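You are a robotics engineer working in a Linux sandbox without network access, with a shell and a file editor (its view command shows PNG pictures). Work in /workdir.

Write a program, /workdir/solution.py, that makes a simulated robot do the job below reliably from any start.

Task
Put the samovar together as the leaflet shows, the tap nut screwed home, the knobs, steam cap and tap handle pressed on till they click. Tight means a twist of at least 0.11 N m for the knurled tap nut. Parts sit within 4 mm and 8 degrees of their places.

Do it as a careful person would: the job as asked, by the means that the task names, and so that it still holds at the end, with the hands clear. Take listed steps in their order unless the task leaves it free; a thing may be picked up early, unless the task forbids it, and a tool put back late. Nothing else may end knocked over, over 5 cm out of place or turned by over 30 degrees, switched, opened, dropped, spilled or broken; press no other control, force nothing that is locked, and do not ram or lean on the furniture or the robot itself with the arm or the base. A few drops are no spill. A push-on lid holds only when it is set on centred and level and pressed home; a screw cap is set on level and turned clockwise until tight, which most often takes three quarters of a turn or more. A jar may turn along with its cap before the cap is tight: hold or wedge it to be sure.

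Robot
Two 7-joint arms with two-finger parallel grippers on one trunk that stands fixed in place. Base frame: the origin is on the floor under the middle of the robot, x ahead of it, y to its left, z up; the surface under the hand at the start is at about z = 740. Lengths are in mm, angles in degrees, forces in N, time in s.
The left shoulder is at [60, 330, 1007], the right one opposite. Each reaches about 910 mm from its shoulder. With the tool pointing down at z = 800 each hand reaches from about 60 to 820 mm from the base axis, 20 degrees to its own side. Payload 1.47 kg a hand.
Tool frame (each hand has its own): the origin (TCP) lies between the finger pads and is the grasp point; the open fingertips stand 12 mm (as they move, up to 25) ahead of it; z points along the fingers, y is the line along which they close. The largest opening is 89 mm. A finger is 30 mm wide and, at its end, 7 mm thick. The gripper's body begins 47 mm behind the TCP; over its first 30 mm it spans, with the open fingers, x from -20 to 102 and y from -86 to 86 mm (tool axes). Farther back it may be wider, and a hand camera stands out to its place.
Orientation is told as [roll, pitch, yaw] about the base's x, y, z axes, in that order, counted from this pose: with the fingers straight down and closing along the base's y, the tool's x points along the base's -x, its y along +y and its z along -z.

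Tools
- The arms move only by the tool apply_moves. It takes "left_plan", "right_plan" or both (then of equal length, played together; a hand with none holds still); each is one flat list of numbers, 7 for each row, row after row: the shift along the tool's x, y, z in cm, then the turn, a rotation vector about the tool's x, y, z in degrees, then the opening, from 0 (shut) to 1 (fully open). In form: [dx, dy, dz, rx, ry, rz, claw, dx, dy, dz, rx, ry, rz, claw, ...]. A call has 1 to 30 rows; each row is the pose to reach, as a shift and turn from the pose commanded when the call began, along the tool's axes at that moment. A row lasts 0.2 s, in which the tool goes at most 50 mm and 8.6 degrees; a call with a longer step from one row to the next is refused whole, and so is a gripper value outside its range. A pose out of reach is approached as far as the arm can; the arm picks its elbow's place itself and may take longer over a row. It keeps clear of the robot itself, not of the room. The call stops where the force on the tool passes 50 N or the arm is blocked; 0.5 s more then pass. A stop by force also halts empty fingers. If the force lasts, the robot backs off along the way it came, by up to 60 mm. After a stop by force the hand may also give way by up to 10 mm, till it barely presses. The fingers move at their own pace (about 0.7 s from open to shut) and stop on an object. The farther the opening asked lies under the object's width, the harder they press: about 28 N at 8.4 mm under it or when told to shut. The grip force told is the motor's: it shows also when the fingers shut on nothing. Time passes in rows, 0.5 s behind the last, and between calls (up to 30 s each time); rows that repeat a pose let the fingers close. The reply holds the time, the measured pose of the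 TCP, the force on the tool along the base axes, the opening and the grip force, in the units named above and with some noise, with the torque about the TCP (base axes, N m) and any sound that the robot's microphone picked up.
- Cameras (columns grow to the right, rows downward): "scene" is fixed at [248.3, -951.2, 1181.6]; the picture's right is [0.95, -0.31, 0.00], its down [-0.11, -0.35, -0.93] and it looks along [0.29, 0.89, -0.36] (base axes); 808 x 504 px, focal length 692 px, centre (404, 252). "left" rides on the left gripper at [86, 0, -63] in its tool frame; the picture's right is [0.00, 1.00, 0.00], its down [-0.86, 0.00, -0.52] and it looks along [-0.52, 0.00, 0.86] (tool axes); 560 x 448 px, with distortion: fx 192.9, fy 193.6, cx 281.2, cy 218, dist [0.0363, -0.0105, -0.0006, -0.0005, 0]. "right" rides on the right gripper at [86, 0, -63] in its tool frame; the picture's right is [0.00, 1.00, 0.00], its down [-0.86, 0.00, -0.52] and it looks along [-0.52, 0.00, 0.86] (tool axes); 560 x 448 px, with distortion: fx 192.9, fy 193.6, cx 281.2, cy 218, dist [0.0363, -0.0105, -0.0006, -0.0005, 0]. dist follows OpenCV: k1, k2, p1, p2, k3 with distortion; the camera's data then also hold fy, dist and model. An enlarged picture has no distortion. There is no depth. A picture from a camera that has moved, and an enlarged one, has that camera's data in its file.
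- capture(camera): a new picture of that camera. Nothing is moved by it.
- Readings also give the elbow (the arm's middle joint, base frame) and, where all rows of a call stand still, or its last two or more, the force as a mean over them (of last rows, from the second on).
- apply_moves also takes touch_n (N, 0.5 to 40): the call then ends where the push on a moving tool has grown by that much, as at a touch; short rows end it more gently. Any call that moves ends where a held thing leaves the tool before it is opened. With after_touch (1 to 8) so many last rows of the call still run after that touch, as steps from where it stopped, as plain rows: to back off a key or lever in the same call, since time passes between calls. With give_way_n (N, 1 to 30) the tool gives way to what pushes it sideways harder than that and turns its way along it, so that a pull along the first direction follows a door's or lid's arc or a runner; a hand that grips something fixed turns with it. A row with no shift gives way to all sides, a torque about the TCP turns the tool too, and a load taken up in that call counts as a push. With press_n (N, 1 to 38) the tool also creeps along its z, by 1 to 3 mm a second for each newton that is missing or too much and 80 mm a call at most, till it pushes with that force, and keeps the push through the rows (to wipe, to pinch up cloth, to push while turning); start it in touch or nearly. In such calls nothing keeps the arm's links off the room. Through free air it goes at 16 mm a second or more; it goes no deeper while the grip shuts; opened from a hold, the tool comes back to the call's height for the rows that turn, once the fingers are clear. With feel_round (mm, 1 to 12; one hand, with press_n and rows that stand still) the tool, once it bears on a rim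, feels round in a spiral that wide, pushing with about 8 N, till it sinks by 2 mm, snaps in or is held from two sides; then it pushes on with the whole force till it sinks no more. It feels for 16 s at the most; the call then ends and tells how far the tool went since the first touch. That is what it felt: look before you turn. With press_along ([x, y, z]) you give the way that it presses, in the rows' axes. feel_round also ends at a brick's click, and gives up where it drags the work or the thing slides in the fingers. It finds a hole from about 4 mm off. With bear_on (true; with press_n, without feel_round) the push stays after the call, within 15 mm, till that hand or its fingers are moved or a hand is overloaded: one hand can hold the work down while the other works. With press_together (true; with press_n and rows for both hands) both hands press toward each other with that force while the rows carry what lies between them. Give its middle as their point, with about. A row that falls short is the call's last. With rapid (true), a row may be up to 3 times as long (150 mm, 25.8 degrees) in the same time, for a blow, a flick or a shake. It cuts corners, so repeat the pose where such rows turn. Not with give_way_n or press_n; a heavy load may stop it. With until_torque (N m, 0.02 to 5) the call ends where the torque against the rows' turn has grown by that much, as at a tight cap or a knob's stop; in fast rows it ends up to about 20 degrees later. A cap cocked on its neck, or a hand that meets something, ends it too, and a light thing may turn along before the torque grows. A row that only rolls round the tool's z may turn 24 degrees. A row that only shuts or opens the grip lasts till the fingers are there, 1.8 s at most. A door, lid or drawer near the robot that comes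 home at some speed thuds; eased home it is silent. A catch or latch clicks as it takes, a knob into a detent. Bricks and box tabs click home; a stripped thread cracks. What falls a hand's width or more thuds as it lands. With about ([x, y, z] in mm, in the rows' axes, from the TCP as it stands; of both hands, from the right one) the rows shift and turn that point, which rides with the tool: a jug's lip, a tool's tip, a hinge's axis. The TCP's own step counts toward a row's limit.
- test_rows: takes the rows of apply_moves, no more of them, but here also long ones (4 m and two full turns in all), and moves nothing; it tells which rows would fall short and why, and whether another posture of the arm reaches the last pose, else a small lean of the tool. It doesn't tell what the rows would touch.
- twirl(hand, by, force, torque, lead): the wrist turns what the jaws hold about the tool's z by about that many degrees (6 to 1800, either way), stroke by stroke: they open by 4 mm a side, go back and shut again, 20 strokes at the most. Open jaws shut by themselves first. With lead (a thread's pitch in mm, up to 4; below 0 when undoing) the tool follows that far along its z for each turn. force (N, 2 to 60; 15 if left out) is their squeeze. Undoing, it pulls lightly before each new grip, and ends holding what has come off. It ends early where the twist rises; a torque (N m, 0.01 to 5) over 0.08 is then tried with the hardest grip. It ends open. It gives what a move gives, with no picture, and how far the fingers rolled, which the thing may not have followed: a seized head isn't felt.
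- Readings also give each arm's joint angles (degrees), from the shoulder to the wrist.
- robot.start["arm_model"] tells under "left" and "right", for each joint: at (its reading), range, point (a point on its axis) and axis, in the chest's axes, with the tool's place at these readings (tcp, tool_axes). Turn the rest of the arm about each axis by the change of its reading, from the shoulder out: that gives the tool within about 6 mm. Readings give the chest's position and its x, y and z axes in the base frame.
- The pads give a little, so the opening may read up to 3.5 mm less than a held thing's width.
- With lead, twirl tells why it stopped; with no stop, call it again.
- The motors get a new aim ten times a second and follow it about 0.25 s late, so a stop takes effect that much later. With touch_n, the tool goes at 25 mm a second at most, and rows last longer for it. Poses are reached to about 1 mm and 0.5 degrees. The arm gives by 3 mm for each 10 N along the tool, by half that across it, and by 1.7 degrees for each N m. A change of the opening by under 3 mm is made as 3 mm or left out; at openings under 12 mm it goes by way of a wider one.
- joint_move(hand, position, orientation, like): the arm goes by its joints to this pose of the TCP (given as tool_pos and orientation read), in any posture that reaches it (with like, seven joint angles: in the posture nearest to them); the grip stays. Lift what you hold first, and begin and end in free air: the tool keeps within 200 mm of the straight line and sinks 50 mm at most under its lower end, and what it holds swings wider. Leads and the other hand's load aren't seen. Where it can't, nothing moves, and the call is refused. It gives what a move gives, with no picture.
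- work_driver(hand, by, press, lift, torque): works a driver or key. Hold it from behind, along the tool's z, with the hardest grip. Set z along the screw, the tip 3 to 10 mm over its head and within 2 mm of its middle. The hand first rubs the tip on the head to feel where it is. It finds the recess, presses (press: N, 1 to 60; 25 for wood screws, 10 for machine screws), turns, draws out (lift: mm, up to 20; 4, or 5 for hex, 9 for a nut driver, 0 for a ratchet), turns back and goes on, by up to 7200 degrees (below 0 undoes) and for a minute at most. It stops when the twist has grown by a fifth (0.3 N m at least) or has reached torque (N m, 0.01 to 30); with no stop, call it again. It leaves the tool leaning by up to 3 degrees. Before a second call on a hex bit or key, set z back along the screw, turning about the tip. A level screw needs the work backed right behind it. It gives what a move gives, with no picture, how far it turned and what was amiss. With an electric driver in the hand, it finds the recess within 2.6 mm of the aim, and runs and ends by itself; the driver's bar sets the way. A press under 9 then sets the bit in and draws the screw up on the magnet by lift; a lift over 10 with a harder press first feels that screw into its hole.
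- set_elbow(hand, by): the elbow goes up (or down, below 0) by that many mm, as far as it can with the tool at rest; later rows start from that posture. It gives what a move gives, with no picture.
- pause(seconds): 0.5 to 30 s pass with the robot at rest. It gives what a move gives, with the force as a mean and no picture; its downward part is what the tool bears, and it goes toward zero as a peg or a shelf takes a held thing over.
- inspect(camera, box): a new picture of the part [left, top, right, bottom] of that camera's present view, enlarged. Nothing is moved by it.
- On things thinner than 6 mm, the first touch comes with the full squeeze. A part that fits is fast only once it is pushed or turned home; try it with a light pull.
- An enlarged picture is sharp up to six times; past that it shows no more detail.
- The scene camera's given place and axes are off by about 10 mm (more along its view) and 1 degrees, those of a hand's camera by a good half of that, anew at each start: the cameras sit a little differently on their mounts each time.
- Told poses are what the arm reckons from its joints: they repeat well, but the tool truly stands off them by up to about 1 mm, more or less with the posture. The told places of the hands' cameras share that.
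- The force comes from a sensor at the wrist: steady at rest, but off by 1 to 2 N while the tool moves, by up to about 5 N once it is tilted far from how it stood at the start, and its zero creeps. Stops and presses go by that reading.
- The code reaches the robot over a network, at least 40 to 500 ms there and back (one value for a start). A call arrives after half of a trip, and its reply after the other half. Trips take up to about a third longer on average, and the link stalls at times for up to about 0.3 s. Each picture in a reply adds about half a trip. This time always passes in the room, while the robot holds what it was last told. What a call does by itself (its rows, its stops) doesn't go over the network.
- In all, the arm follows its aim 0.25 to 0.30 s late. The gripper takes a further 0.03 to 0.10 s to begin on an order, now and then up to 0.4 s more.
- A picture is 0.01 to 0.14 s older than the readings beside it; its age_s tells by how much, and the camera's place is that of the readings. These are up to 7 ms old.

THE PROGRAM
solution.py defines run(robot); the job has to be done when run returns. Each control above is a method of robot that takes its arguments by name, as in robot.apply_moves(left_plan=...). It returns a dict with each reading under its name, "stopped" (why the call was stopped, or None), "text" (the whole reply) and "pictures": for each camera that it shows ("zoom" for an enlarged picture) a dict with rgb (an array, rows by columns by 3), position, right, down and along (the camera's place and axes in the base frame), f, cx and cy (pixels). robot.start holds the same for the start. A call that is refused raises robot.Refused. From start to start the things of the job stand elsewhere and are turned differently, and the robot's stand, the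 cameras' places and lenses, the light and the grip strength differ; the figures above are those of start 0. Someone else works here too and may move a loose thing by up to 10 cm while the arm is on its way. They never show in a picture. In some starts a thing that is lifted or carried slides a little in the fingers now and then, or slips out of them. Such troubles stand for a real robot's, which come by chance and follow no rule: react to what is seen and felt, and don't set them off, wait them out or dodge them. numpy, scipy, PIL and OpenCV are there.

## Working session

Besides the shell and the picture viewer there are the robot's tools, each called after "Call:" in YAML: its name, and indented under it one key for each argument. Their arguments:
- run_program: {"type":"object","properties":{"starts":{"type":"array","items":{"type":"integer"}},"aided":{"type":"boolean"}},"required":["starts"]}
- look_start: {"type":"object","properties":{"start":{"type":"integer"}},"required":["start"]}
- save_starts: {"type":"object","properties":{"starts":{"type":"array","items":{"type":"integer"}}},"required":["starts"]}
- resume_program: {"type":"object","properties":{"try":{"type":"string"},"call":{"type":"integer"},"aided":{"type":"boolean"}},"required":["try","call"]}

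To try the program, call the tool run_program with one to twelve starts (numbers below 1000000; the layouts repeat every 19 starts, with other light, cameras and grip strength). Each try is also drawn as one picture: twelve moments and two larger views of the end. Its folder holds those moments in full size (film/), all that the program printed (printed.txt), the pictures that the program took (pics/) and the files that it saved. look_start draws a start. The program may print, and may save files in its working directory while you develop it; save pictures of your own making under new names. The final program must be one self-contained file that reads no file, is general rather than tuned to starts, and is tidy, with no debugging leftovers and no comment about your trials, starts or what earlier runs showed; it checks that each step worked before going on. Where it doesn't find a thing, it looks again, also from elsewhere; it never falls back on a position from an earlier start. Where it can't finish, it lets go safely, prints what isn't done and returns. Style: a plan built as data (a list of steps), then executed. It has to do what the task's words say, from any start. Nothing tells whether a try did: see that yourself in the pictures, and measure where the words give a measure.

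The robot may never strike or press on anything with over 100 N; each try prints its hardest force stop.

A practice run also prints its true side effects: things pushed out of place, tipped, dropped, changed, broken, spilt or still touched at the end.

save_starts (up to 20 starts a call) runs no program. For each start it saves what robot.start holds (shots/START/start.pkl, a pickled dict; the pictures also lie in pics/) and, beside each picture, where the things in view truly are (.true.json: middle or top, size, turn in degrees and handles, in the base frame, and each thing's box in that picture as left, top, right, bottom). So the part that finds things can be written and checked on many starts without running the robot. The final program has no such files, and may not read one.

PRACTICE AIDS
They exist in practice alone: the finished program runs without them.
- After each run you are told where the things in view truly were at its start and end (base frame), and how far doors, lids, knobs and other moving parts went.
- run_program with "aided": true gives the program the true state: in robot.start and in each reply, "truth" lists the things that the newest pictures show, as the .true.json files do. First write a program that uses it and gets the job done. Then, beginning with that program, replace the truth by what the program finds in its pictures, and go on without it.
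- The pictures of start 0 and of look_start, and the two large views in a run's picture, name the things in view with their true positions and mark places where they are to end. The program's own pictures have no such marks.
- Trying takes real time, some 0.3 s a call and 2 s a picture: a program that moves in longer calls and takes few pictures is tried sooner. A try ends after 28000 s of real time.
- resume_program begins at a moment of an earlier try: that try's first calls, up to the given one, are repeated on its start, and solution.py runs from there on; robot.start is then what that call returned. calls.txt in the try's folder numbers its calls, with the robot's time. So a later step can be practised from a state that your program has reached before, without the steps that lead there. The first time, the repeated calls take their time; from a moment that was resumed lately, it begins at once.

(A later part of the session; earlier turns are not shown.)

Call:
run_program:
  starts: [224,225,226,227,228,229,230,231,232,233,234,235]

```text
start 224: the program ran to its end; ended at 3174 s after 1313 calls; force stops 0; side effects: none; picture: runs/032_start224/film.png
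truly, at the start (base frame, mm): samovar body middle [410.0, -2.0, 815.0], turned -89.0 degrees; copper drip bowl middle [442.0, -230.0, 757.0], turned -90.0 degrees; tap cone middle [432.0, -399.0, 767.0], turned 97.0 degrees; wooden handle grip middle [241.0, -193.0, 749.0], turned -30.0 degrees; wooden handle grip middle [315.0, -235.0, 754.0], turned -90.0 degrees; copper fire tube middle [537.0, 252.0, 814.0], turned 64.0 degrees; charcoal basket middle [505.0, -185.0, 782.0], turned -90.0 degrees; samovar lid middle [359.0, 426.0, 759.0], turned 55.0 degrees; samovar crown middle [329.0, 252.0, 765.0], turned 68.0 degrees; china teapot middle [507.0, 388.0, 779.0], turned -93.0 degrees; tea strainer middle [505.0, -270.0, 766.0], turned -90.0 degrees; china teapot lid middle [505.0, -360.0, 759.0], turned -90.0 degrees; knurled tap nut middle [310.0, -349.0, 750.0], turned -5.0 degrees; tap handle middle [445.0, -325.0, 751.0], turned 156.0 degrees; black lid knob middle [374.0, -198.0, 755.0], turned -64.0 degrees; black lid knob middle [306.0, -275.0, 755.0], turned 162.0 degrees
truly, at the end (base frame, mm): samovar body middle [410.0, -1.0, 815.0], turned -90.0 degrees; copper drip bowl middle [320.0, -2.0, 759.0], turned 73.0 degrees; tap cone middle [345.0, -2.0, 829.0], turned 156.0 degrees; wooden handle grip middle [464.0, 103.0, 870.0], turned 90.0 degrees; wooden handle grip middle [466.0, -105.0, 870.0], turned -90.0 degrees; copper fire tube middle [463.0, 0.0, 862.0], turned 34.0 degrees; charcoal basket middle [463.0, 0.0, 908.0], turned -86.0 degrees; samovar lid middle [463.0, -2.0, 899.0], turned -91.0 degrees; samovar crown middle [464.0, -1.0, 941.0], turned 39.0 degrees; china teapot middle [507.0, 388.0, 779.0], turned -93.0 degrees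; tea strainer middle [505.0, -270.0, 766.0], turned -90.0 degrees; china teapot lid middle [505.0, -360.0, 759.0], turned -90.0 degrees; knurled tap nut middle [345.0, -2.0, 826.0], turned 0.0 degrees; tap handle middle [345.0, -2.0, 863.0], turned -91.0 degrees; black lid knob middle [464.0, 50.0, 908.0], turned -13.0 degrees; black lid knob middle [463.0, -54.0, 908.0], turned -141.0 degrees
Trouble: the knob slipped out of the fingers
Trouble: the teapot is not to be seen
Trouble: the teapot is not to be seen
Trouble: the teapot is not to be seen
Trouble: the teapot is not to be seen
Trouble: the teapot is not to be seen
Trouble: the teapot is not to be seen
Trouble: the teapot is not to be seen
Trouble: the teapot is not to be seen
Trouble: the teapot is not to be seen
Trouble: the teapot is not to be seen
Trouble: the teapot is not to be seen
Trouble: the teapot is not to be seen
Given up: the teapot is not to be seen.  Not done: teapot, strainer, teapot lid.

start 225: the program ran to its end; ended at 1117 s after 541 calls; force stops 0; side effects: none; picture: runs/032_start225/film.png
truly, at the start (base frame, mm): samovar body middle [457.0, 80.0, 815.0], turned 96.0 degrees; copper drip bowl middle [473.0, -172.0, 757.0], turned 132.0 degrees; tap cone middle [407.0, -208.0, 767.0], turned 80.0 degrees; wooden handle grip middle [342.0, -104.0, 753.0], turned 115.0 degrees; wooden handle grip middle [337.0, -222.0, 753.0], turned -102.0 degrees; copper fire tube middle [491.0, 300.0, 814.0], turned -20.0 degrees; charcoal basket middle [585.0, -116.0, 782.0], turned -61.0 degrees; samovar lid middle [400.0, 443.0, 759.0], turned -89.0 degrees; samovar crown middle [403.0, 308.0, 765.0], turned -89.0 degrees; china teapot middle [547.0, 437.0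, 779.0], turned -89.0 degrees; tea strainer middle [555.0, -220.0, 766.0], turned -90.0 degrees; china teapot lid middle [561.0, -298.0, 759.0], turned 96.0 degrees; knurled tap nut middle [492.0, -253.0, 750.0], turned -144.0 degrees; tap handle middle [445.0, -335.0, 751.0], turned -106.0 degrees; black lid knob middle [289.0, -308.0, 751.0], turned -148.0 degrees; black lid knob middle [350.0, -306.0, 755.0], turned -30.0 degrees
truly, at the end (base frame, mm): samovar body middle [457.0, 82.0, 815.0], turned 97.0 degrees; copper drip bowl middle [546.0, 93.0, 759.0], turned 152.0 degrees; tap cone middle [521.0, 89.0, 829.0], turned 111.0 degrees; wooden handle grip middle [418.0, -27.0, 870.0], turned 96.0 degrees; wooden handle grip middle [393.0, 179.0, 870.0], turned -84.0 degrees; copper fire tube middle [404.0, 75.0, 862.0], turned -54.0 degrees; charcoal basket middle [403.0, 76.0, 908.0], turned -28.0 degrees; samovar lid middle [405.0, 75.0, 899.0], turned 96.0 degrees; samovar crown middle [404.0, 75.0, 941.0], turned -123.0 degrees; china teapot middle [404.0, 75.0, 987.0], turned 96.0 degrees; tea strainer middle [405.0, 75.0, 1008.0], turned -56.0 degrees; china teapot lid middle [405.0, 75.0, 1039.0], turned 145.0 degrees; knurled tap nut middle [521.0, 89.0, 826.0], turned -129.0 degrees; tap handle middle [521.0, 89.0, 863.0], turned -83.0 degrees; black lid knob middle [399.0, 127.0, 908.0], turned -70.0 degrees; black lid knob middle [410.0, 23.0, 908.0], turned 65.0 degrees
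The samovar is put together.

start 226: the program ran to its end; ended at 930 s after 497 calls; force stops 0; side effects: none; picture: runs/032_start226/film.png
truly, at the start (base frame, mm): samovar body middle [513.0, 29.0, 815.0], turned -3.0 degrees; copper drip bowl middle [492.0, -230.0, 757.0], turned -90.0 degrees; tap cone middle [345.0, -319.0, 767.0], turned 12.0 degrees; wooden handle grip middle [365.0, -180.0, 754.0], turned -90.0 degrees; wooden handle grip middle [408.0, -235.0, 753.0], turned 105.0 degrees; copper fire tube middle [509.0, 277.0, 814.0], turned -86.0 degrees; charcoal basket middle [568.0, -205.0, 782.0], turned 114.0 degrees; samovar lid middle [396.0, 409.0, 759.0], turned -84.0 degrees; samovar crown middle [362.0, 259.0, 765.0], turned -163.0 degrees; china teapot middle [544.0, 395.0, 779.0], turned -85.0 degrees; tea strainer middle [555.0, -270.0, 766.0], turned -90.0 degrees; china teapot lid middle [555.0, -360.0, 759.0], turned -90.0 degrees; knurled tap nut middle [387.0, -369.0, 750.0], turned 85.0 degrees; tap handle middle [457.0, -381.0, 751.0], turned 43.0 degrees; black lid knob middle [327.0, -357.0, 755.0], turned -146.0 degrees; black lid knob middle [465.0, -314.0, 755.0], turned -83.0 degrees
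truly, at the end (base frame, mm): samovar body middle [514.0, 28.0, 815.0], turned -3.0 degrees; copper drip bowl middle [510.0, -61.0, 759.0], turned -135.0 degrees; tap cone middle [510.0, -37.0, 829.0], turned 68.0 degrees; wooden handle grip middle [413.0, 90.0, 870.0], turned -3.0 degrees; wooden handle grip middle [621.0, 75.0, 870.0], turned 177.0 degrees; copper fire tube middle [517.0, 82.0, 862.0], turned -108.0 degrees; charcoal basket middle [518.0, 82.0, 908.0], turned 136.0 degrees; samovar lid middle [517.0, 81.0, 899.0], turned 1.0 degrees; samovar crown middle [516.0, 82.0, 941.0], turned 171.0 degrees; china teapot middle [516.0, 81.0, 987.0], turned 0.0 degrees; tea strainer middle [516.0, 81.0, 1008.0], turned -57.0 degrees; china teapot lid middle [516.0, 81.0, 1039.0], turned -44.0 degrees; knurled tap nut middle [510.0, -37.0, 826.0], turned 136.0 degrees; tap handle middle [510.0, -37.0, 863.0], turned -4.0 degrees; black lid knob middle [569.0, 82.0, 908.0], turned 11.0 degrees; black lid knob middle [465.0, 80.0, 908.0], turned -49.0 degrees
The samovar is put together.

start 227: the program ran to its end; ended at 1230 s after 657 calls; force stops 0; side effects: none; picture: runs/032_start227/film.png
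truly, at the start (base frame, mm): samovar body middle [416.0, -30.0, 815.0], turned -88.0 degrees; copper drip bowl middle [411.0, -291.0, 757.0], turned -2.0 degrees; tap cone middle [404.0, -449.0, 767.0], turned -136.0 degrees; wooden handle grip middle [315.0, -230.0, 754.0], turned -90.0 degrees; wooden handle grip middle [315.0, -285.0, 754.0], turned -90.0 degrees; copper fire tube middle [530.0, 189.0, 814.0], turned -94.0 degrees; charcoal basket middle [505.0, -235.0, 782.0], turned -90.0 degrees; samovar lid middle [353.0, 334.0, 759.0], turned -91.0 degrees; samovar crown middle [338.0, 183.0, 765.0], turned 45.0 degrees; china teapot middle [522.0, 345.0, 779.0], turned 145.0 degrees; tea strainer middle [505.0, -320.0, 766.0], turned -90.0 degrees; china teapot lid middle [505.0, -410.0, 759.0], turned -90.0 degrees; knurled tap nut middle [367.0, -355.0, 750.0], turned -112.0 degrees; tap handle middle [447.0, -381.0, 751.0], turned -113.0 degrees; black lid knob middle [245.0, -263.0, 751.0], turned -11.0 degrees; black lid knob middle [316.0, -406.0, 755.0], turned -143.0 degrees
truly, at the end (base frame, mm): samovar body middle [416.0, -30.0, 815.0], turned -89.0 degrees; copper drip bowl middle [327.0, -33.0, 759.0], turned 46.0 degrees; tap cone middle [351.0, -32.0, 829.0], turned -75.0 degrees; wooden handle grip middle [469.0, 76.0, 870.0], turned -89.0 degrees; wooden handle grip middle [474.0, -132.0, 870.0], turned -88.0 degrees; copper fire tube middle [470.0, -28.0, 862.0], turned -121.0 degrees; charcoal basket middle [471.0, -29.0, 908.0], turned -72.0 degrees; samovar lid middle [470.0, -27.0, 899.0], turned -88.0 degrees; samovar crown middle [470.0, -28.0, 941.0], turned 18.0 degrees; china teapot middle [470.0, -27.0, 987.0], turned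 -88.0 degrees; tea strainer middle [471.0, -27.0, 1008.0], turned -58.0 degrees; china teapot lid middle [471.0, -28.0, 1039.0], turned -40.0 degrees; knurled tap nut middle [352.0, -31.0, 826.0], turned -64.0 degrees; tap handle middle [351.0, -32.0, 863.0], turned 93.0 degrees; black lid knob middle [468.0, 25.0, 908.0], turned 64.0 degrees; black lid knob middle [472.0, -79.0, 908.0], turned -88.0 degrees
Trouble: the tap handle does not go into its place
Trouble: the lid slipped out of the fingers
Trouble: the fingers missed the knob, or took more than that
The samovar is put together.

start 228: the program ran to its end; ended at 1849 s after 774 calls; force stops 0; side effects: none; picture: runs/032_start228/film.png
truly, at the start (base frame, mm): samovar body middle [562.0, 38.0, 815.0], turned 178.0 degrees; copper drip bowl middle [542.0, -230.0, 757.0], turned -90.0 degrees; tap cone middle [509.0, -292.0, 767.0], turned 15.0 degrees; wooden handle grip middle [401.0, -180.0, 755.0], turned -120.0 degrees; wooden handle grip middle [415.0, -235.0, 754.0], turned -90.0 degrees; copper fire tube middle [557.0, 254.0, 814.0], turned -29.0 degrees; charcoal basket middle [635.0, -355.0, 782.0], turned 36.0 degrees; samovar lid middle [447.0, 395.0, 759.0], turned -91.0 degrees; samovar crown middle [406.0, 245.0, 765.0], turned -117.0 degrees; china teapot middle [623.0, 400.0, 779.0], turned 7.0 degrees; tea strainer middle [629.0, -274.0, 766.0], turned -177.0 degrees; china teapot lid middle [395.0, -329.0, 759.0], turned 94.0 degrees; knurled tap nut middle [477.0, -230.0, 750.0], turned -115.0 degrees; tap handle middle [483.0, -336.0, 751.0], turned 119.0 degrees; black lid knob middle [336.0, -327.0, 751.0], turned 75.0 degrees; black lid knob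 middle [427.0, -397.0, 755.0], turned 29.0 degrees
truly, at the end (base frame, mm): samovar body middle [562.0, 38.0, 815.0], turned 178.0 degrees; copper drip bowl middle [565.0, 128.0, 760.0], turned -62.0 degrees; tap cone middle [565.0, 103.0, 829.0], turned 50.0 degrees; wooden handle grip middle [401.0, -180.0, 755.0], turned -120.0 degrees; wooden handle grip middle [415.0, -235.0, 754.0], turned -90.0 degrees; copper fire tube middle [557.0, 254.0, 814.0], turned -29.0 degrees; charcoal basket middle [635.0, -355.0, 782.0], turned 36.0 degrees; samovar lid middle [447.0, 395.0, 759.0], turned -91.0 degrees; samovar crown middle [406.0, 245.0, 765.0], turned -117.0 degrees; china teapot middle [623.0, 400.0, 779.0], turned 7.0 degrees; tea strainer middle [629.0, -274.0, 766.0], turned -177.0 degrees; china teapot lid middle [395.0, -329.0, 759.0], turned 94.0 degrees; knurled tap nut middle [564.0, 103.0, 826.0], turned -83.0 degrees; tap handle middle [508.0, -104.0, 747.0], turned -118.0 degrees; black lid knob middle [336.0, -327.0, 751.0], turned 75.0 degrees; black lid knob middle [427.0, -397.0, 755.0], turned 29.0 degrees
Trouble: the tap handle slipped out of the fingers
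Trouble: no hand can take the tap handle to its place
Trouble: no hand can take the tap handle to its place
Trouble: no hand can take the tap handle to its place
Trouble: no hand can take the tap handle to its place
Trouble: no hand can take the tap handle to its place
Trouble: no hand can take the tap handle to its place
Trouble: no hand can take the tap handle to its place
Trouble: no hand can take the tap handle to its place
Trouble: no hand can take the tap handle to its place
Trouble: no hand can take the tap handle to its place
Trouble: no hand can take the tap handle to its place
Given up: no hand can take the tap handle to its place.  Not done: tap handle, grip, grip, fire tube, basket, lid, steam cap, knob, knob, crown, teapot, strainer, teapot lid.

start 229: the program ran to its end; ended at 1088 s after 512 calls; force stops 0; side effects: none; picture: runs/032_start229/film.png
truly, at the start (base frame, mm): samovar body middle [380.0, -29.0, 815.0], turned -98.0 degrees; copper drip bowl middle [442.0, -280.0, 757.0], turned -90.0 degrees; tap cone middle [346.0, -335.0, 767.0], turned -47.0 degrees; wooden handle grip middle [245.0, -462.0, 749.0], turned 171.0 degrees; wooden handle grip middle [425.0, -350.0, 753.0], turned 85.0 degrees; copper fire tube middle [529.0, 204.0, 814.0], turned -87.0 degrees; charcoal basket middle [487.0, -213.0, 782.0], turned 88.0 degrees; samovar lid middle [365.0, 336.0, 759.0], turned -87.0 degrees; samovar crown middle [401.0, 203.0, 765.0], turned 137.0 degrees; china teapot middle [512.0, 333.0, 779.0], turned -87.0 degrees; tea strainer middle [505.0, -320.0, 766.0], turned -90.0 degrees; china teapot lid middle [516.0, -392.0, 759.0], turned 79.0 degrees; knurled tap nut middle [338.0, -407.0, 750.0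], turned -149.0 degrees; tap handle middle [410.0, -423.0, 751.0], turned -11.0 degrees; black lid knob middle [250.0, -278.0, 751.0], turned -16.0 degrees; black lid knob middle [306.0, -329.0, 755.0], turned -53.0 degrees
truly, at the end (base frame, mm): samovar body middle [379.0, -29.0, 815.0], turned -98.0 degrees; copper drip bowl middle [291.0, -16.0, 759.0], turned -40.0 degrees; tap cone middle [315.0, -20.0, 829.0], turned -2.0 degrees; wooden handle grip middle [417.0, -139.0, 870.0], turned -98.0 degrees; wooden handle grip middle [447.0, 67.0, 870.0], turned 81.0 degrees; copper fire tube middle [433.0, -36.0, 862.0], turned -113.0 degrees; charcoal basket middle [432.0, -37.0, 908.0], turned 113.0 degrees; samovar lid middle [433.0, -37.0, 899.0], turned -97.0 degrees; samovar crown middle [433.0, -36.0, 941.0], turned 118.0 degrees; china teapot middle [432.0, -37.0, 987.0], turned -96.0 degrees; tea strainer middle [432.0, -36.0, 1008.0], turned -48.0 degrees; china teapot lid middle [431.0, -36.0, 1039.0], turned 133.0 degrees; knurled tap nut middle [316.0, -20.0, 826.0], turned -82.0 degrees; tap handle middle [315.0, -20.0, 863.0], turned 81.0 degrees; black lid knob middle [439.0, 15.0, 908.0], turned 19.0 degrees; black lid knob middle [427.0, -88.0, 908.0], turned -47.0 degrees
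The samovar is put together.

start 230: the program ran to its end; ended at 932 s after 468 calls; force stops 0; side effects: none; picture: runs/032_start230/film.png
truly, at the start (base frame, mm): samovar body middle [437.0, 95.0, 815.0], turned -98.0 degrees; copper drip bowl middle [492.0, -180.0, 757.0], turned -90.0 degrees; tap cone middle [384.0, -251.0, 767.0], turned -170.0 degrees; wooden handle grip middle [264.0, -162.0, 749.0], turned 24.0 degrees; wooden handle grip middle [365.0, -185.0, 754.0], turned -90.0 degrees; copper fire tube middle [569.0, 302.0, 814.0], turned -89.0 degrees; charcoal basket middle [516.0, -116.0, 782.0], turned -157.0 degrees; samovar lid middle [410.0, 440.0, 759.0], turned -89.0 degrees; samovar crown middle [448.0, 300.0, 765.0], turned 7.0 degrees; china teapot middle [557.0, 431.0, 779.0], turned -89.0 degrees; tea strainer middle [555.0, -220.0, 766.0], turned -90.0 degrees; china teapot lid middle [527.0, -310.0, 759.0], turned 150.0 degrees; knurled tap nut middle [353.0, -326.0, 750.0], turned 34.0 degrees; tap handle middle [420.0, -355.0, 752.0], turned 24.0 degrees; black lid knob middle [417.0, -136.0, 755.0], turned 156.0 degrees; black lid knob middle [417.0, -241.0, 755.0], turned -19.0 degrees
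truly, at the end (base frame, mm): samovar body middle [438.0, 95.0, 815.0], turned -98.0 degrees; copper drip bowl middle [351.0, 109.0, 759.0], turned 167.0 degrees; tap cone middle [374.0, 105.0, 829.0], turned -114.0 degrees; wooden handle grip middle [477.0, -16.0, 870.0], turned 81.0 degrees; wooden handle grip middle [507.0, 189.0, 870.0], turned -99.0 degrees; copper fire tube middle [491.0, 87.0, 862.0], turned -117.0 degrees; charcoal basket middle [491.0, 86.0, 908.0], turned -141.0 degrees; samovar lid middle [491.0, 86.0, 899.0], turned -100.0 degrees; samovar crown middle [491.0, 86.0, 941.0], turned -18.0 degrees; china teapot middle [492.0, 85.0, 987.0], turned -98.0 degrees; tea strainer middle [491.0, 86.0, 1008.0], turned -53.0 degrees; china teapot lid middle [491.0, 87.0, 1039.0], turned -173.0 degrees; knurled tap nut middle [375.0, 104.0, 826.0], turned 92.0 degrees; tap handle middle [374.0, 105.0, 863.0], turned 81.0 degrees; black lid knob middle [499.0, 137.0, 908.0], turned -144.0 degrees; black lid knob middle [482.0, 35.0, 908.0], turned 6.0 degrees
The samovar is put together.

start 231: the program ran to its end; ended at 1553 s after 709 calls; force stops 0; side effects: none; picture: runs/032_start231/film.png
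truly, at the start (base frame, mm): samovar body middle [509.0, 28.0, 815.0], turned -95.0 degrees; copper drip bowl middle [538.0, -295.0, 757.0], turned -172.0 degrees; tap cone middle [570.0, -356.0, 767.0], turned 132.0 degrees; wooden handle grip middle [418.0, -183.0, 754.0], turned -89.0 degrees; wooden handle grip middle [419.0, -282.0, 753.0], turned -97.0 degrees; copper fire tube middle [556.0, 232.0, 814.0], turned 52.0 degrees; charcoal basket middle [608.0, -184.0, 782.0], turned -89.0 degrees; samovar lid middle [461.0, 395.0, 759.0], turned -93.0 degrees; samovar crown middle [457.0, 238.0, 765.0], turned 81.0 degrees; china teapot middle [623.0, 413.0, 779.0], turned 177.0 degrees; tea strainer middle [610.0, -269.0, 766.0], turned -89.0 degrees; china teapot lid middle [629.0, -387.0, 759.0], turned 5.0 degrees; knurled tap nut middle [434.0, -355.0, 750.0], turned -122.0 degrees; tap handle middle [450.0, -401.0, 751.0], turned -88.0 degrees; black lid knob middle [483.0, -181.0, 755.0], turned -89.0 degrees; black lid knob middle [502.0, -401.0, 755.0], turned 138.0 degrees
truly, at the end (base frame, mm): samovar body middle [509.0, 27.0, 815.0], turned -95.0 degrees; copper drip bowl middle [420.0, 35.0, 759.0], turned -139.0 degrees; tap cone middle [445.0, 32.0, 829.0], turned 177.0 degrees; wooden handle grip middle [572.0, 127.0, 870.0], turned -95.0 degrees; wooden handle grip middle [555.0, -81.0, 870.0], turned -94.0 degrees; copper fire tube middle [563.0, 23.0, 862.0], turned 26.0 degrees; charcoal basket middle [564.0, 23.0, 908.0], turned -77.0 degrees; samovar lid middle [562.0, 23.0, 899.0], turned -96.0 degrees; samovar crown middle [562.0, 23.0, 941.0], turned 61.0 degrees; china teapot middle [563.0, 21.0, 987.0], turned -95.0 degrees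; tea strainer middle [563.0, 23.0, 1008.0], turned -50.0 degrees; china teapot lid middle [563.0, 24.0, 1039.0], turned 46.0 degrees; knurled tap nut middle [445.0, 33.0, 826.0], turned -83.0 degrees; tap handle middle [445.0, 32.0, 863.0], turned 85.0 degrees; black lid knob middle [567.0, 75.0, 908.0], turned -73.0 degrees; black lid knob middle [557.0, -28.0, 908.0], turned -151.0 degrees
Trouble: the drip bowl slipped out of the fingers
Trouble: the left hand was stopped in row 2 (left hand): the force on the tool changed by as much as was asked; the commanded pose now lies on the row's line, as far along as the tool got
Trouble: the basket slipped out of the fingers
The samovar is put together.

start 232: the program ran to its end; ended at 2221 s after 984 calls; force stops 0; side effects: none; picture: runs/032_start232/film.png
truly, at the start (base frame, mm): samovar body middle [397.0, -98.0, 815.0], turned -91.0 degrees; copper drip bowl middle [435.0, -341.0, 757.0], turned 92.0 degrees; tap cone middle [429.0, -485.0, 767.0], turned -2.0 degrees; wooden handle grip middle [284.0, -403.0, 753.0], turned 6.0 degrees; wooden handle grip middle [284.0, -315.0, 753.0], turned 134.0 degrees; copper fire tube middle [462.0, 136.0, 814.0], turned -22.0 degrees; charcoal basket middle [505.0, -285.0, 782.0], turned -90.0 degrees; samovar lid middle [369.0, 291.0, 759.0], turned -94.0 degrees; samovar crown middle [359.0, 156.0, 765.0], turned -94.0 degrees; china teapot middle [515.0, 270.0, 779.0], turned -94.0 degrees; tea strainer middle [525.0, -361.0, 766.0], turned -25.0 degrees; china teapot lid middle [505.0, -460.0, 759.0], turned -90.0 degrees; knurled tap nut middle [317.0, -496.0, 750.0], turned -33.0 degrees; tap handle middle [333.0, -420.0,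 751.0], turned 114.0 degrees; black lid knob middle [380.0, -280.0, 755.0], turned -90.0 degrees; black lid knob middle [372.0, -347.0, 755.0], turned -17.0 degrees
truly, at the end (base frame, mm): samovar body middle [397.0, -98.0, 815.0], turned -91.0 degrees; copper drip bowl middle [308.0, -98.0, 760.0], turned -151.0 degrees; tap cone middle [378.0, -127.0, 753.0], turned 85.0 degrees; wooden handle grip middle [284.0, -403.0, 753.0], turned 6.0 degrees; wooden handle grip middle [284.0, -315.0, 753.0], turned 134.0 degrees; copper fire tube middle [462.0, 136.0, 814.0], turned -22.0 degrees; charcoal basket middle [505.0, -285.0, 782.0], turned -90.0 degrees; samovar lid middle [369.0, 291.0, 759.0], turned -94.0 degrees; samovar crown middle [359.0, 156.0, 765.0], turned -94.0 degrees; china teapot middle [515.0, 270.0, 779.0], turned -94.0 degrees; tea strainer middle [525.0, -361.0, 766.0], turned -25.0 degrees; china teapot lid middle [505.0, -460.0, 759.0], turned -90.0 degrees; knurled tap nut middle [317.0, -496.0, 750.0], turned -33.0 degrees; tap handle middle [333.0, -420.0, 751.0], turned 114.0 degrees; black lid knob middle [380.0, -280.0, 755.0], turned -90.0 degrees; black lid knob middle [372.0, -347.0, 755.0], turned -17.0 degrees
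Trouble: the right hand was stopped in row 4 (right hand): the held thing left the tool; the commanded pose is now the measured one
Trouble: the drip bowl slipped out of the fingers
Trouble: the tap cone does not sit in its place
Trouble: no hand can take the tap cone to its place
Trouble: no hand can take the tap cone to its place
Trouble: no hand can take the tap cone to its place
Trouble: no hand can take the tap cone to its place
Trouble: no hand can take the tap cone to its place
Trouble: no hand can take the tap cone to its place
Trouble: no hand can take the tap cone to its place
Trouble: no hand can take the tap cone to its place
Trouble: no hand can take the tap cone to its place
Trouble: no hand can take the tap cone to its place
Trouble: no hand can take the tap cone to its place
Given up: no hand can take the tap cone to its place.  Not done: tap cone, tap nut, tap handle, grip, grip, fire tube, basket, lid, steam cap, knob, knob, crown, teapot, strainer, teapot lid.

start 233: the program ran to its end; ended at 1183 s after 586 calls; force stops 0; side effects: none; picture: runs/032_start233/film.png
truly, at the start (base frame, mm): samovar body middle [409.0, 104.0, 815.0], turned -94.0 degrees; copper drip bowl middle [442.0, -180.0, 757.0], turned -90.0 degrees; tap cone middle [347.0, -239.0, 767.0], turned -31.0 degrees; wooden handle grip middle [315.0, -130.0, 754.0], turned -90.0 degrees; wooden handle grip middle [315.0, -185.0, 754.0], turned -90.0 degrees; copper fire tube middle [433.0, 296.0, 814.0], turned -96.0 degrees; charcoal basket middle [504.0, -115.0, 782.0], turned 82.0 degrees; samovar lid middle [348.0, 440.0, 759.0], turned -90.0 degrees; samovar crown middle [348.0, 305.0, 765.0], turned -90.0 degrees; china teapot middle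 [511.0, 457.0, 779.0], turned 170.0 degrees; tea strainer middle [505.0, -220.0, 766.0], turned -90.0 degrees; china teapot lid middle [485.0, -313.0, 759.0], turned -69.0 degrees; knurled tap nut middle [295.0, -346.0, 750.0], turned 76.0 degrees; tap handle middle [361.0, -313.0, 751.0], turned -36.0 degrees; black lid knob middle [274.0, -234.0, 755.0], turned -50.0 degrees; black lid knob middle [380.0, -185.0, 755.0], turned -90.0 degrees
truly, at the end (base frame, mm): samovar body middle [410.0, 103.0, 815.0], turned -94.0 degrees; copper drip bowl middle [320.0, 109.0, 759.0], turned -81.0 degrees; tap cone middle [345.0, 108.0, 829.0], turned -1.0 degrees; wooden handle grip middle [455.0, -4.0, 870.0], turned -94.0 degrees; wooden handle grip middle [474.0, 202.0, 870.0], turned -94.0 degrees; copper fire tube middle [463.0, 98.0, 862.0], turned -119.0 degrees; charcoal basket middle [463.0, 99.0, 908.0], turned 104.0 degrees; samovar lid middle [464.0, 98.0, 899.0], turned -95.0 degrees; samovar crown middle [464.0, 98.0, 941.0], turned -109.0 degrees; china teapot middle [464.0, 97.0, 987.0], turned -94.0 degrees; tea strainer middle [464.0, 98.0, 1008.0], turned -64.0 degrees; china teapot lid middle [464.0, 98.0, 1039.0], turned -29.0 degrees; knurled tap nut middle [345.0, 108.0, 826.0], turned 119.0 degrees; tap handle middle [345.0, 108.0, 863.0], turned -94.0 degrees; black lid knob middle [460.0, 46.0, 908.0], turned -122.0 degrees; black lid knob middle [468.0, 150.0, 908.0], turned -49.0 degrees
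Trouble: the grip slipped out of the fingers
The samovar is put together.

start 234: the program ran to its end; ended at 961 s after 472 calls; force stops 0; side effects: none; picture: runs/032_start234/film.png
truly, at the start (base frame, mm): samovar body middle [398.0, -53.0, 815.0], turned -82.0 degrees; copper drip bowl middle [443.0, -334.0, 757.0], turned -93.0 degrees; tap cone middle [430.0, -496.0, 767.0], turned -161.0 degrees; wooden handle grip middle [319.0, -276.0, 754.0], turned -93.0 degrees; wooden handle grip middle [316.0, -350.0, 753.0], turned 76.0 degrees; copper fire tube middle [424.0, 160.0, 814.0], turned -1.0 degrees; charcoal basket middle [534.0, -300.0, 782.0], turned 51.0 degrees; samovar lid middle [334.0, 288.0, 759.0], turned -89.0 degrees; samovar crown middle [312.0, 142.0, 765.0], turned -156.0 degrees; china teapot middle [504.0, 241.0, 779.0], turned 0.0 degrees; tea strainer middle [503.0, -377.0, 766.0], turned -93.0 degrees; china teapot lid middle [517.0, -495.0, 759.0], turned -9.0 degrees; knurled tap nut middle [503.0, -436.0, 750.0], turned 178.0 degrees; tap handle middle [398.0, -448.0, 751.0], turned 20.0 degrees; black lid knob middle [267.0, -479.0, 755.0], turned 125.0 degrees; black lid knob middle [387.0, -359.0, 755.0], turned -174.0 degrees
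truly, at the end (base frame, mm): samovar body middle [398.0, -53.0, 815.0], turned -82.0 degrees; copper drip bowl middle [310.0, -67.0, 759.0], turned 79.0 degrees; tap cone middle [334.0, -62.0, 829.0], turned -96.0 degrees; wooden handle grip middle [439.0, 58.0, 870.0], turned -82.0 degrees; wooden handle grip middle [467.0, -148.0, 870.0], turned 99.0 degrees; copper fire tube middle [451.0, -46.0, 862.0], turned -19.0 degrees; charcoal basket middle [450.0, -46.0, 908.0], turned 83.0 degrees; samovar lid middle [450.0, -47.0, 899.0], turned -82.0 degrees; samovar crown middle [451.0, -46.0, 941.0], turned -177.0 degrees; china teapot middle [451.0, -46.0, 987.0], turned -83.0 degrees; tea strainer middle [451.0, -45.0, 1008.0], turned -52.0 degrees; china teapot lid middle [451.0, -45.0, 1039.0], turned 46.0 degrees; knurled tap nut middle [334.0, -62.0, 826.0], turned -106.0 degrees; tap handle middle [334.0, -62.0, 863.0], turned 98.0 degrees; black lid knob middle [458.0, -99.0, 908.0], turned 153.0 degrees; black lid knob middle [443.0, 4.0, 908.0], turned -123.0 degrees
The samovar is put together.

start 235: the program ran to its end; ended at 948 s after 479 calls; force stops 0; side effects: none; picture: runs/032_start235/film.png
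truly, at the start (base frame, mm): samovar body middle [475.0, -24.0, 815.0], turned -102.0 degrees; copper drip bowl middle [478.0, -416.0, 757.0], turned 14.0 degrees; tap cone middle [501.0, -277.0, 767.0], turned -30.0 degrees; wooden handle grip middle [365.0, -230.0, 754.0], turned -90.0 degrees; wooden handle grip middle [466.0, -355.0, 753.0], turned 89.0 degrees; copper fire tube middle [575.0, 211.0, 814.0], turned 170.0 degrees; charcoal basket middle [555.0, -235.0, 782.0], turned -90.0 degrees; samovar lid middle [426.0, 342.0, 759.0], turned -87.0 degrees; samovar crown middle [383.0, 198.0, 765.0], turned -132.0 degrees; china teapot middle [574.0, 340.0, 779.0], turned -87.0 degrees; tea strainer middle [555.0, -320.0, 766.0], turned -90.0 degrees; china teapot lid middle [574.0, -414.0, 759.0], turned 180.0 degrees; knurled tap nut middle [343.0, -386.0, 750.0], turned 70.0 degrees; tap handle middle [354.0, -436.0, 751.0], turned 172.0 degrees; black lid knob middle [286.0, -383.0, 751.0], turned 166.0 degrees; black lid knob middle [405.0, -390.0, 755.0], turned 70.0 degrees
truly, at the end (base frame, mm): samovar body middle [475.0, -24.0, 815.0], turned -102.0 degrees; copper drip bowl middle [388.0, -6.0, 759.0], turned 79.0 degrees; tap cone middle [412.0, -11.0, 829.0], turned 0.0 degrees; wooden handle grip middle [550.0, 67.0, 870.0], turned -101.0 degrees; wooden handle grip middle [506.0, -137.0, 870.0], turned 78.0 degrees; copper fire tube middle [527.0, -35.0, 862.0], turned 146.0 degrees; charcoal basket middle [527.0, -36.0, 908.0], turned -58.0 degrees; samovar lid middle [526.0, -36.0, 899.0], turned -101.0 degrees; samovar crown middle [527.0, -35.0, 941.0], turned -157.0 degrees; china teapot middle [526.0, -35.0, 987.0], turned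 -101.0 degrees; tea strainer middle [526.0, -35.0, 1008.0], turned -57.0 degrees; china teapot lid middle [527.0, -36.0, 1039.0], turned -145.0 degrees; knurled tap nut middle [412.0, -11.0, 826.0], turned 138.0 degrees; tap handle middle [412.0, -11.0, 863.0], turned -102.0 degrees; black lid knob middle [516.0, -87.0, 908.0], turned -135.0 degrees; black lid knob middle [537.0, 15.0, 908.0], turned 117.0 degrees
The samovar is put together.
```

```bash
cd /workdir; ls; ls runs | tail -30; wc -l src/*
```

```text
build.py
dev
lg
m.py
pics
runs
shots
solution.py
src
src_v1
src_v2
src_v3
src_v4
src_v5
src_v6
src_v7
src_v8
start0
t.py
v
026_start160
026_start163
027_start212
027_start213
027_start214
027_start215
027_start216
027_start217
027_start218
027_start219
027_start220
027_start221
027_start222
027_start223
028_start158
029_start158
030_start158
031_start158
032_start224
032_start225
032_start226
032_start227
032_start228
032_start229
032_start230
032_start231
032_start232
032_start233
032_start234
032_start235
   275 src/a_geometry.py
    73 src/b_parts.py
   267 src/c_vision.py
   211 src/d_search.py
   204 src/e_hand.py
    83 src/f_plan.py
   370 src/g_bench.py
   229 src/h_grasp.py
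   457 src/i_job.py
  2169 total
```

```bash
cd /workdir; for s in 224 228 232; do echo == $s; ls runs/032_start$s; ls runs/032_start$s/pics | wc -l; cat runs/032_start$s/printed.txt | head -40; wc -l runs/032_start$s/calls.txt; done
```

```text
== 224
calls.txt
film
film.png
pics
printed.txt
solution.py
1508
Trouble: the knob slipped out of the fingers
Trouble: the teapot is not to be seen
Trouble: the teapot is not to be seen
Trouble: the teapot is not to be seen
Trouble: the teapot is not to be seen
Trouble: the teapot is not to be seen
Trouble: the teapot is not to be seen
Trouble: the teapot is not to be seen
Trouble: the teapot is not to be seen
Trouble: the teapot is not to be seen
Trouble: the teapot is not to be seen
Trouble: the teapot is not to be seen
Trouble: the teapot is not to be seen
Given up: the teapot is not to be seen.  Not done: teapot, strainer, teapot lid.
1313 runs/032_start224/calls.txt
== 228
calls.txt
film
film.png
pics
printed.txt
solution.py
804
Trouble: the tap handle slipped out of the fingers
Trouble: no hand can take the tap handle to its place
Trouble: no hand can take the tap handle to its place
Trouble: no hand can take the tap handle to its place
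Trouble: no hand can take the tap handle to its place
Trouble: no hand can take the tap handle to its place
Trouble: no hand can take the tap handle to its place
Trouble: no hand can take the tap handle to its place
Trouble: no hand can take the tap handle to its place
Trouble: no hand can take the tap handle to its place
Trouble: no hand can take the tap handle to its place
Trouble: no hand can take the tap handle to its place
Given up: no hand can take the tap handle to its place.  Not done: tap handle, grip, grip, fire tube, basket, lid, steam cap, knob, knob, crown, teapot, strainer, teapot lid.
774 runs/032_start228/calls.txt
== 232
calls.txt
film
film.png
pics
printed.txt
solution.py
1196
Trouble: the right hand was stopped in row 4 (right hand): the held thing left the tool; the commanded pose is now the measured one
Trouble: the drip bowl slipped out of the fingers
Trouble: the tap cone does not sit in its place
Trouble: no hand can take the tap cone to its place
Trouble: no hand can take the tap cone to its place
Trouble: no hand can take the tap cone to its place
Trouble: no hand can take the tap cone to its place
Trouble: no hand can take the tap cone to its place
Trouble: no hand can take the tap cone to its place
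Trouble: no hand can take the tap cone to its place
Trouble: no hand can take the tap cone to its place
Trouble: no hand can take the tap cone to its place
Trouble: no hand can take the tap cone to its place
Trouble: no hand can take the tap cone to its place
Given up: no hand can take the tap cone to its place.  Not done: tap cone, tap nut, tap handle, grip, grip, fire tube, basket, lid, steam cap, knob, knob, crown, teapot, strainer, teapot lid.
984 runs/032_start232/calls.txt
```

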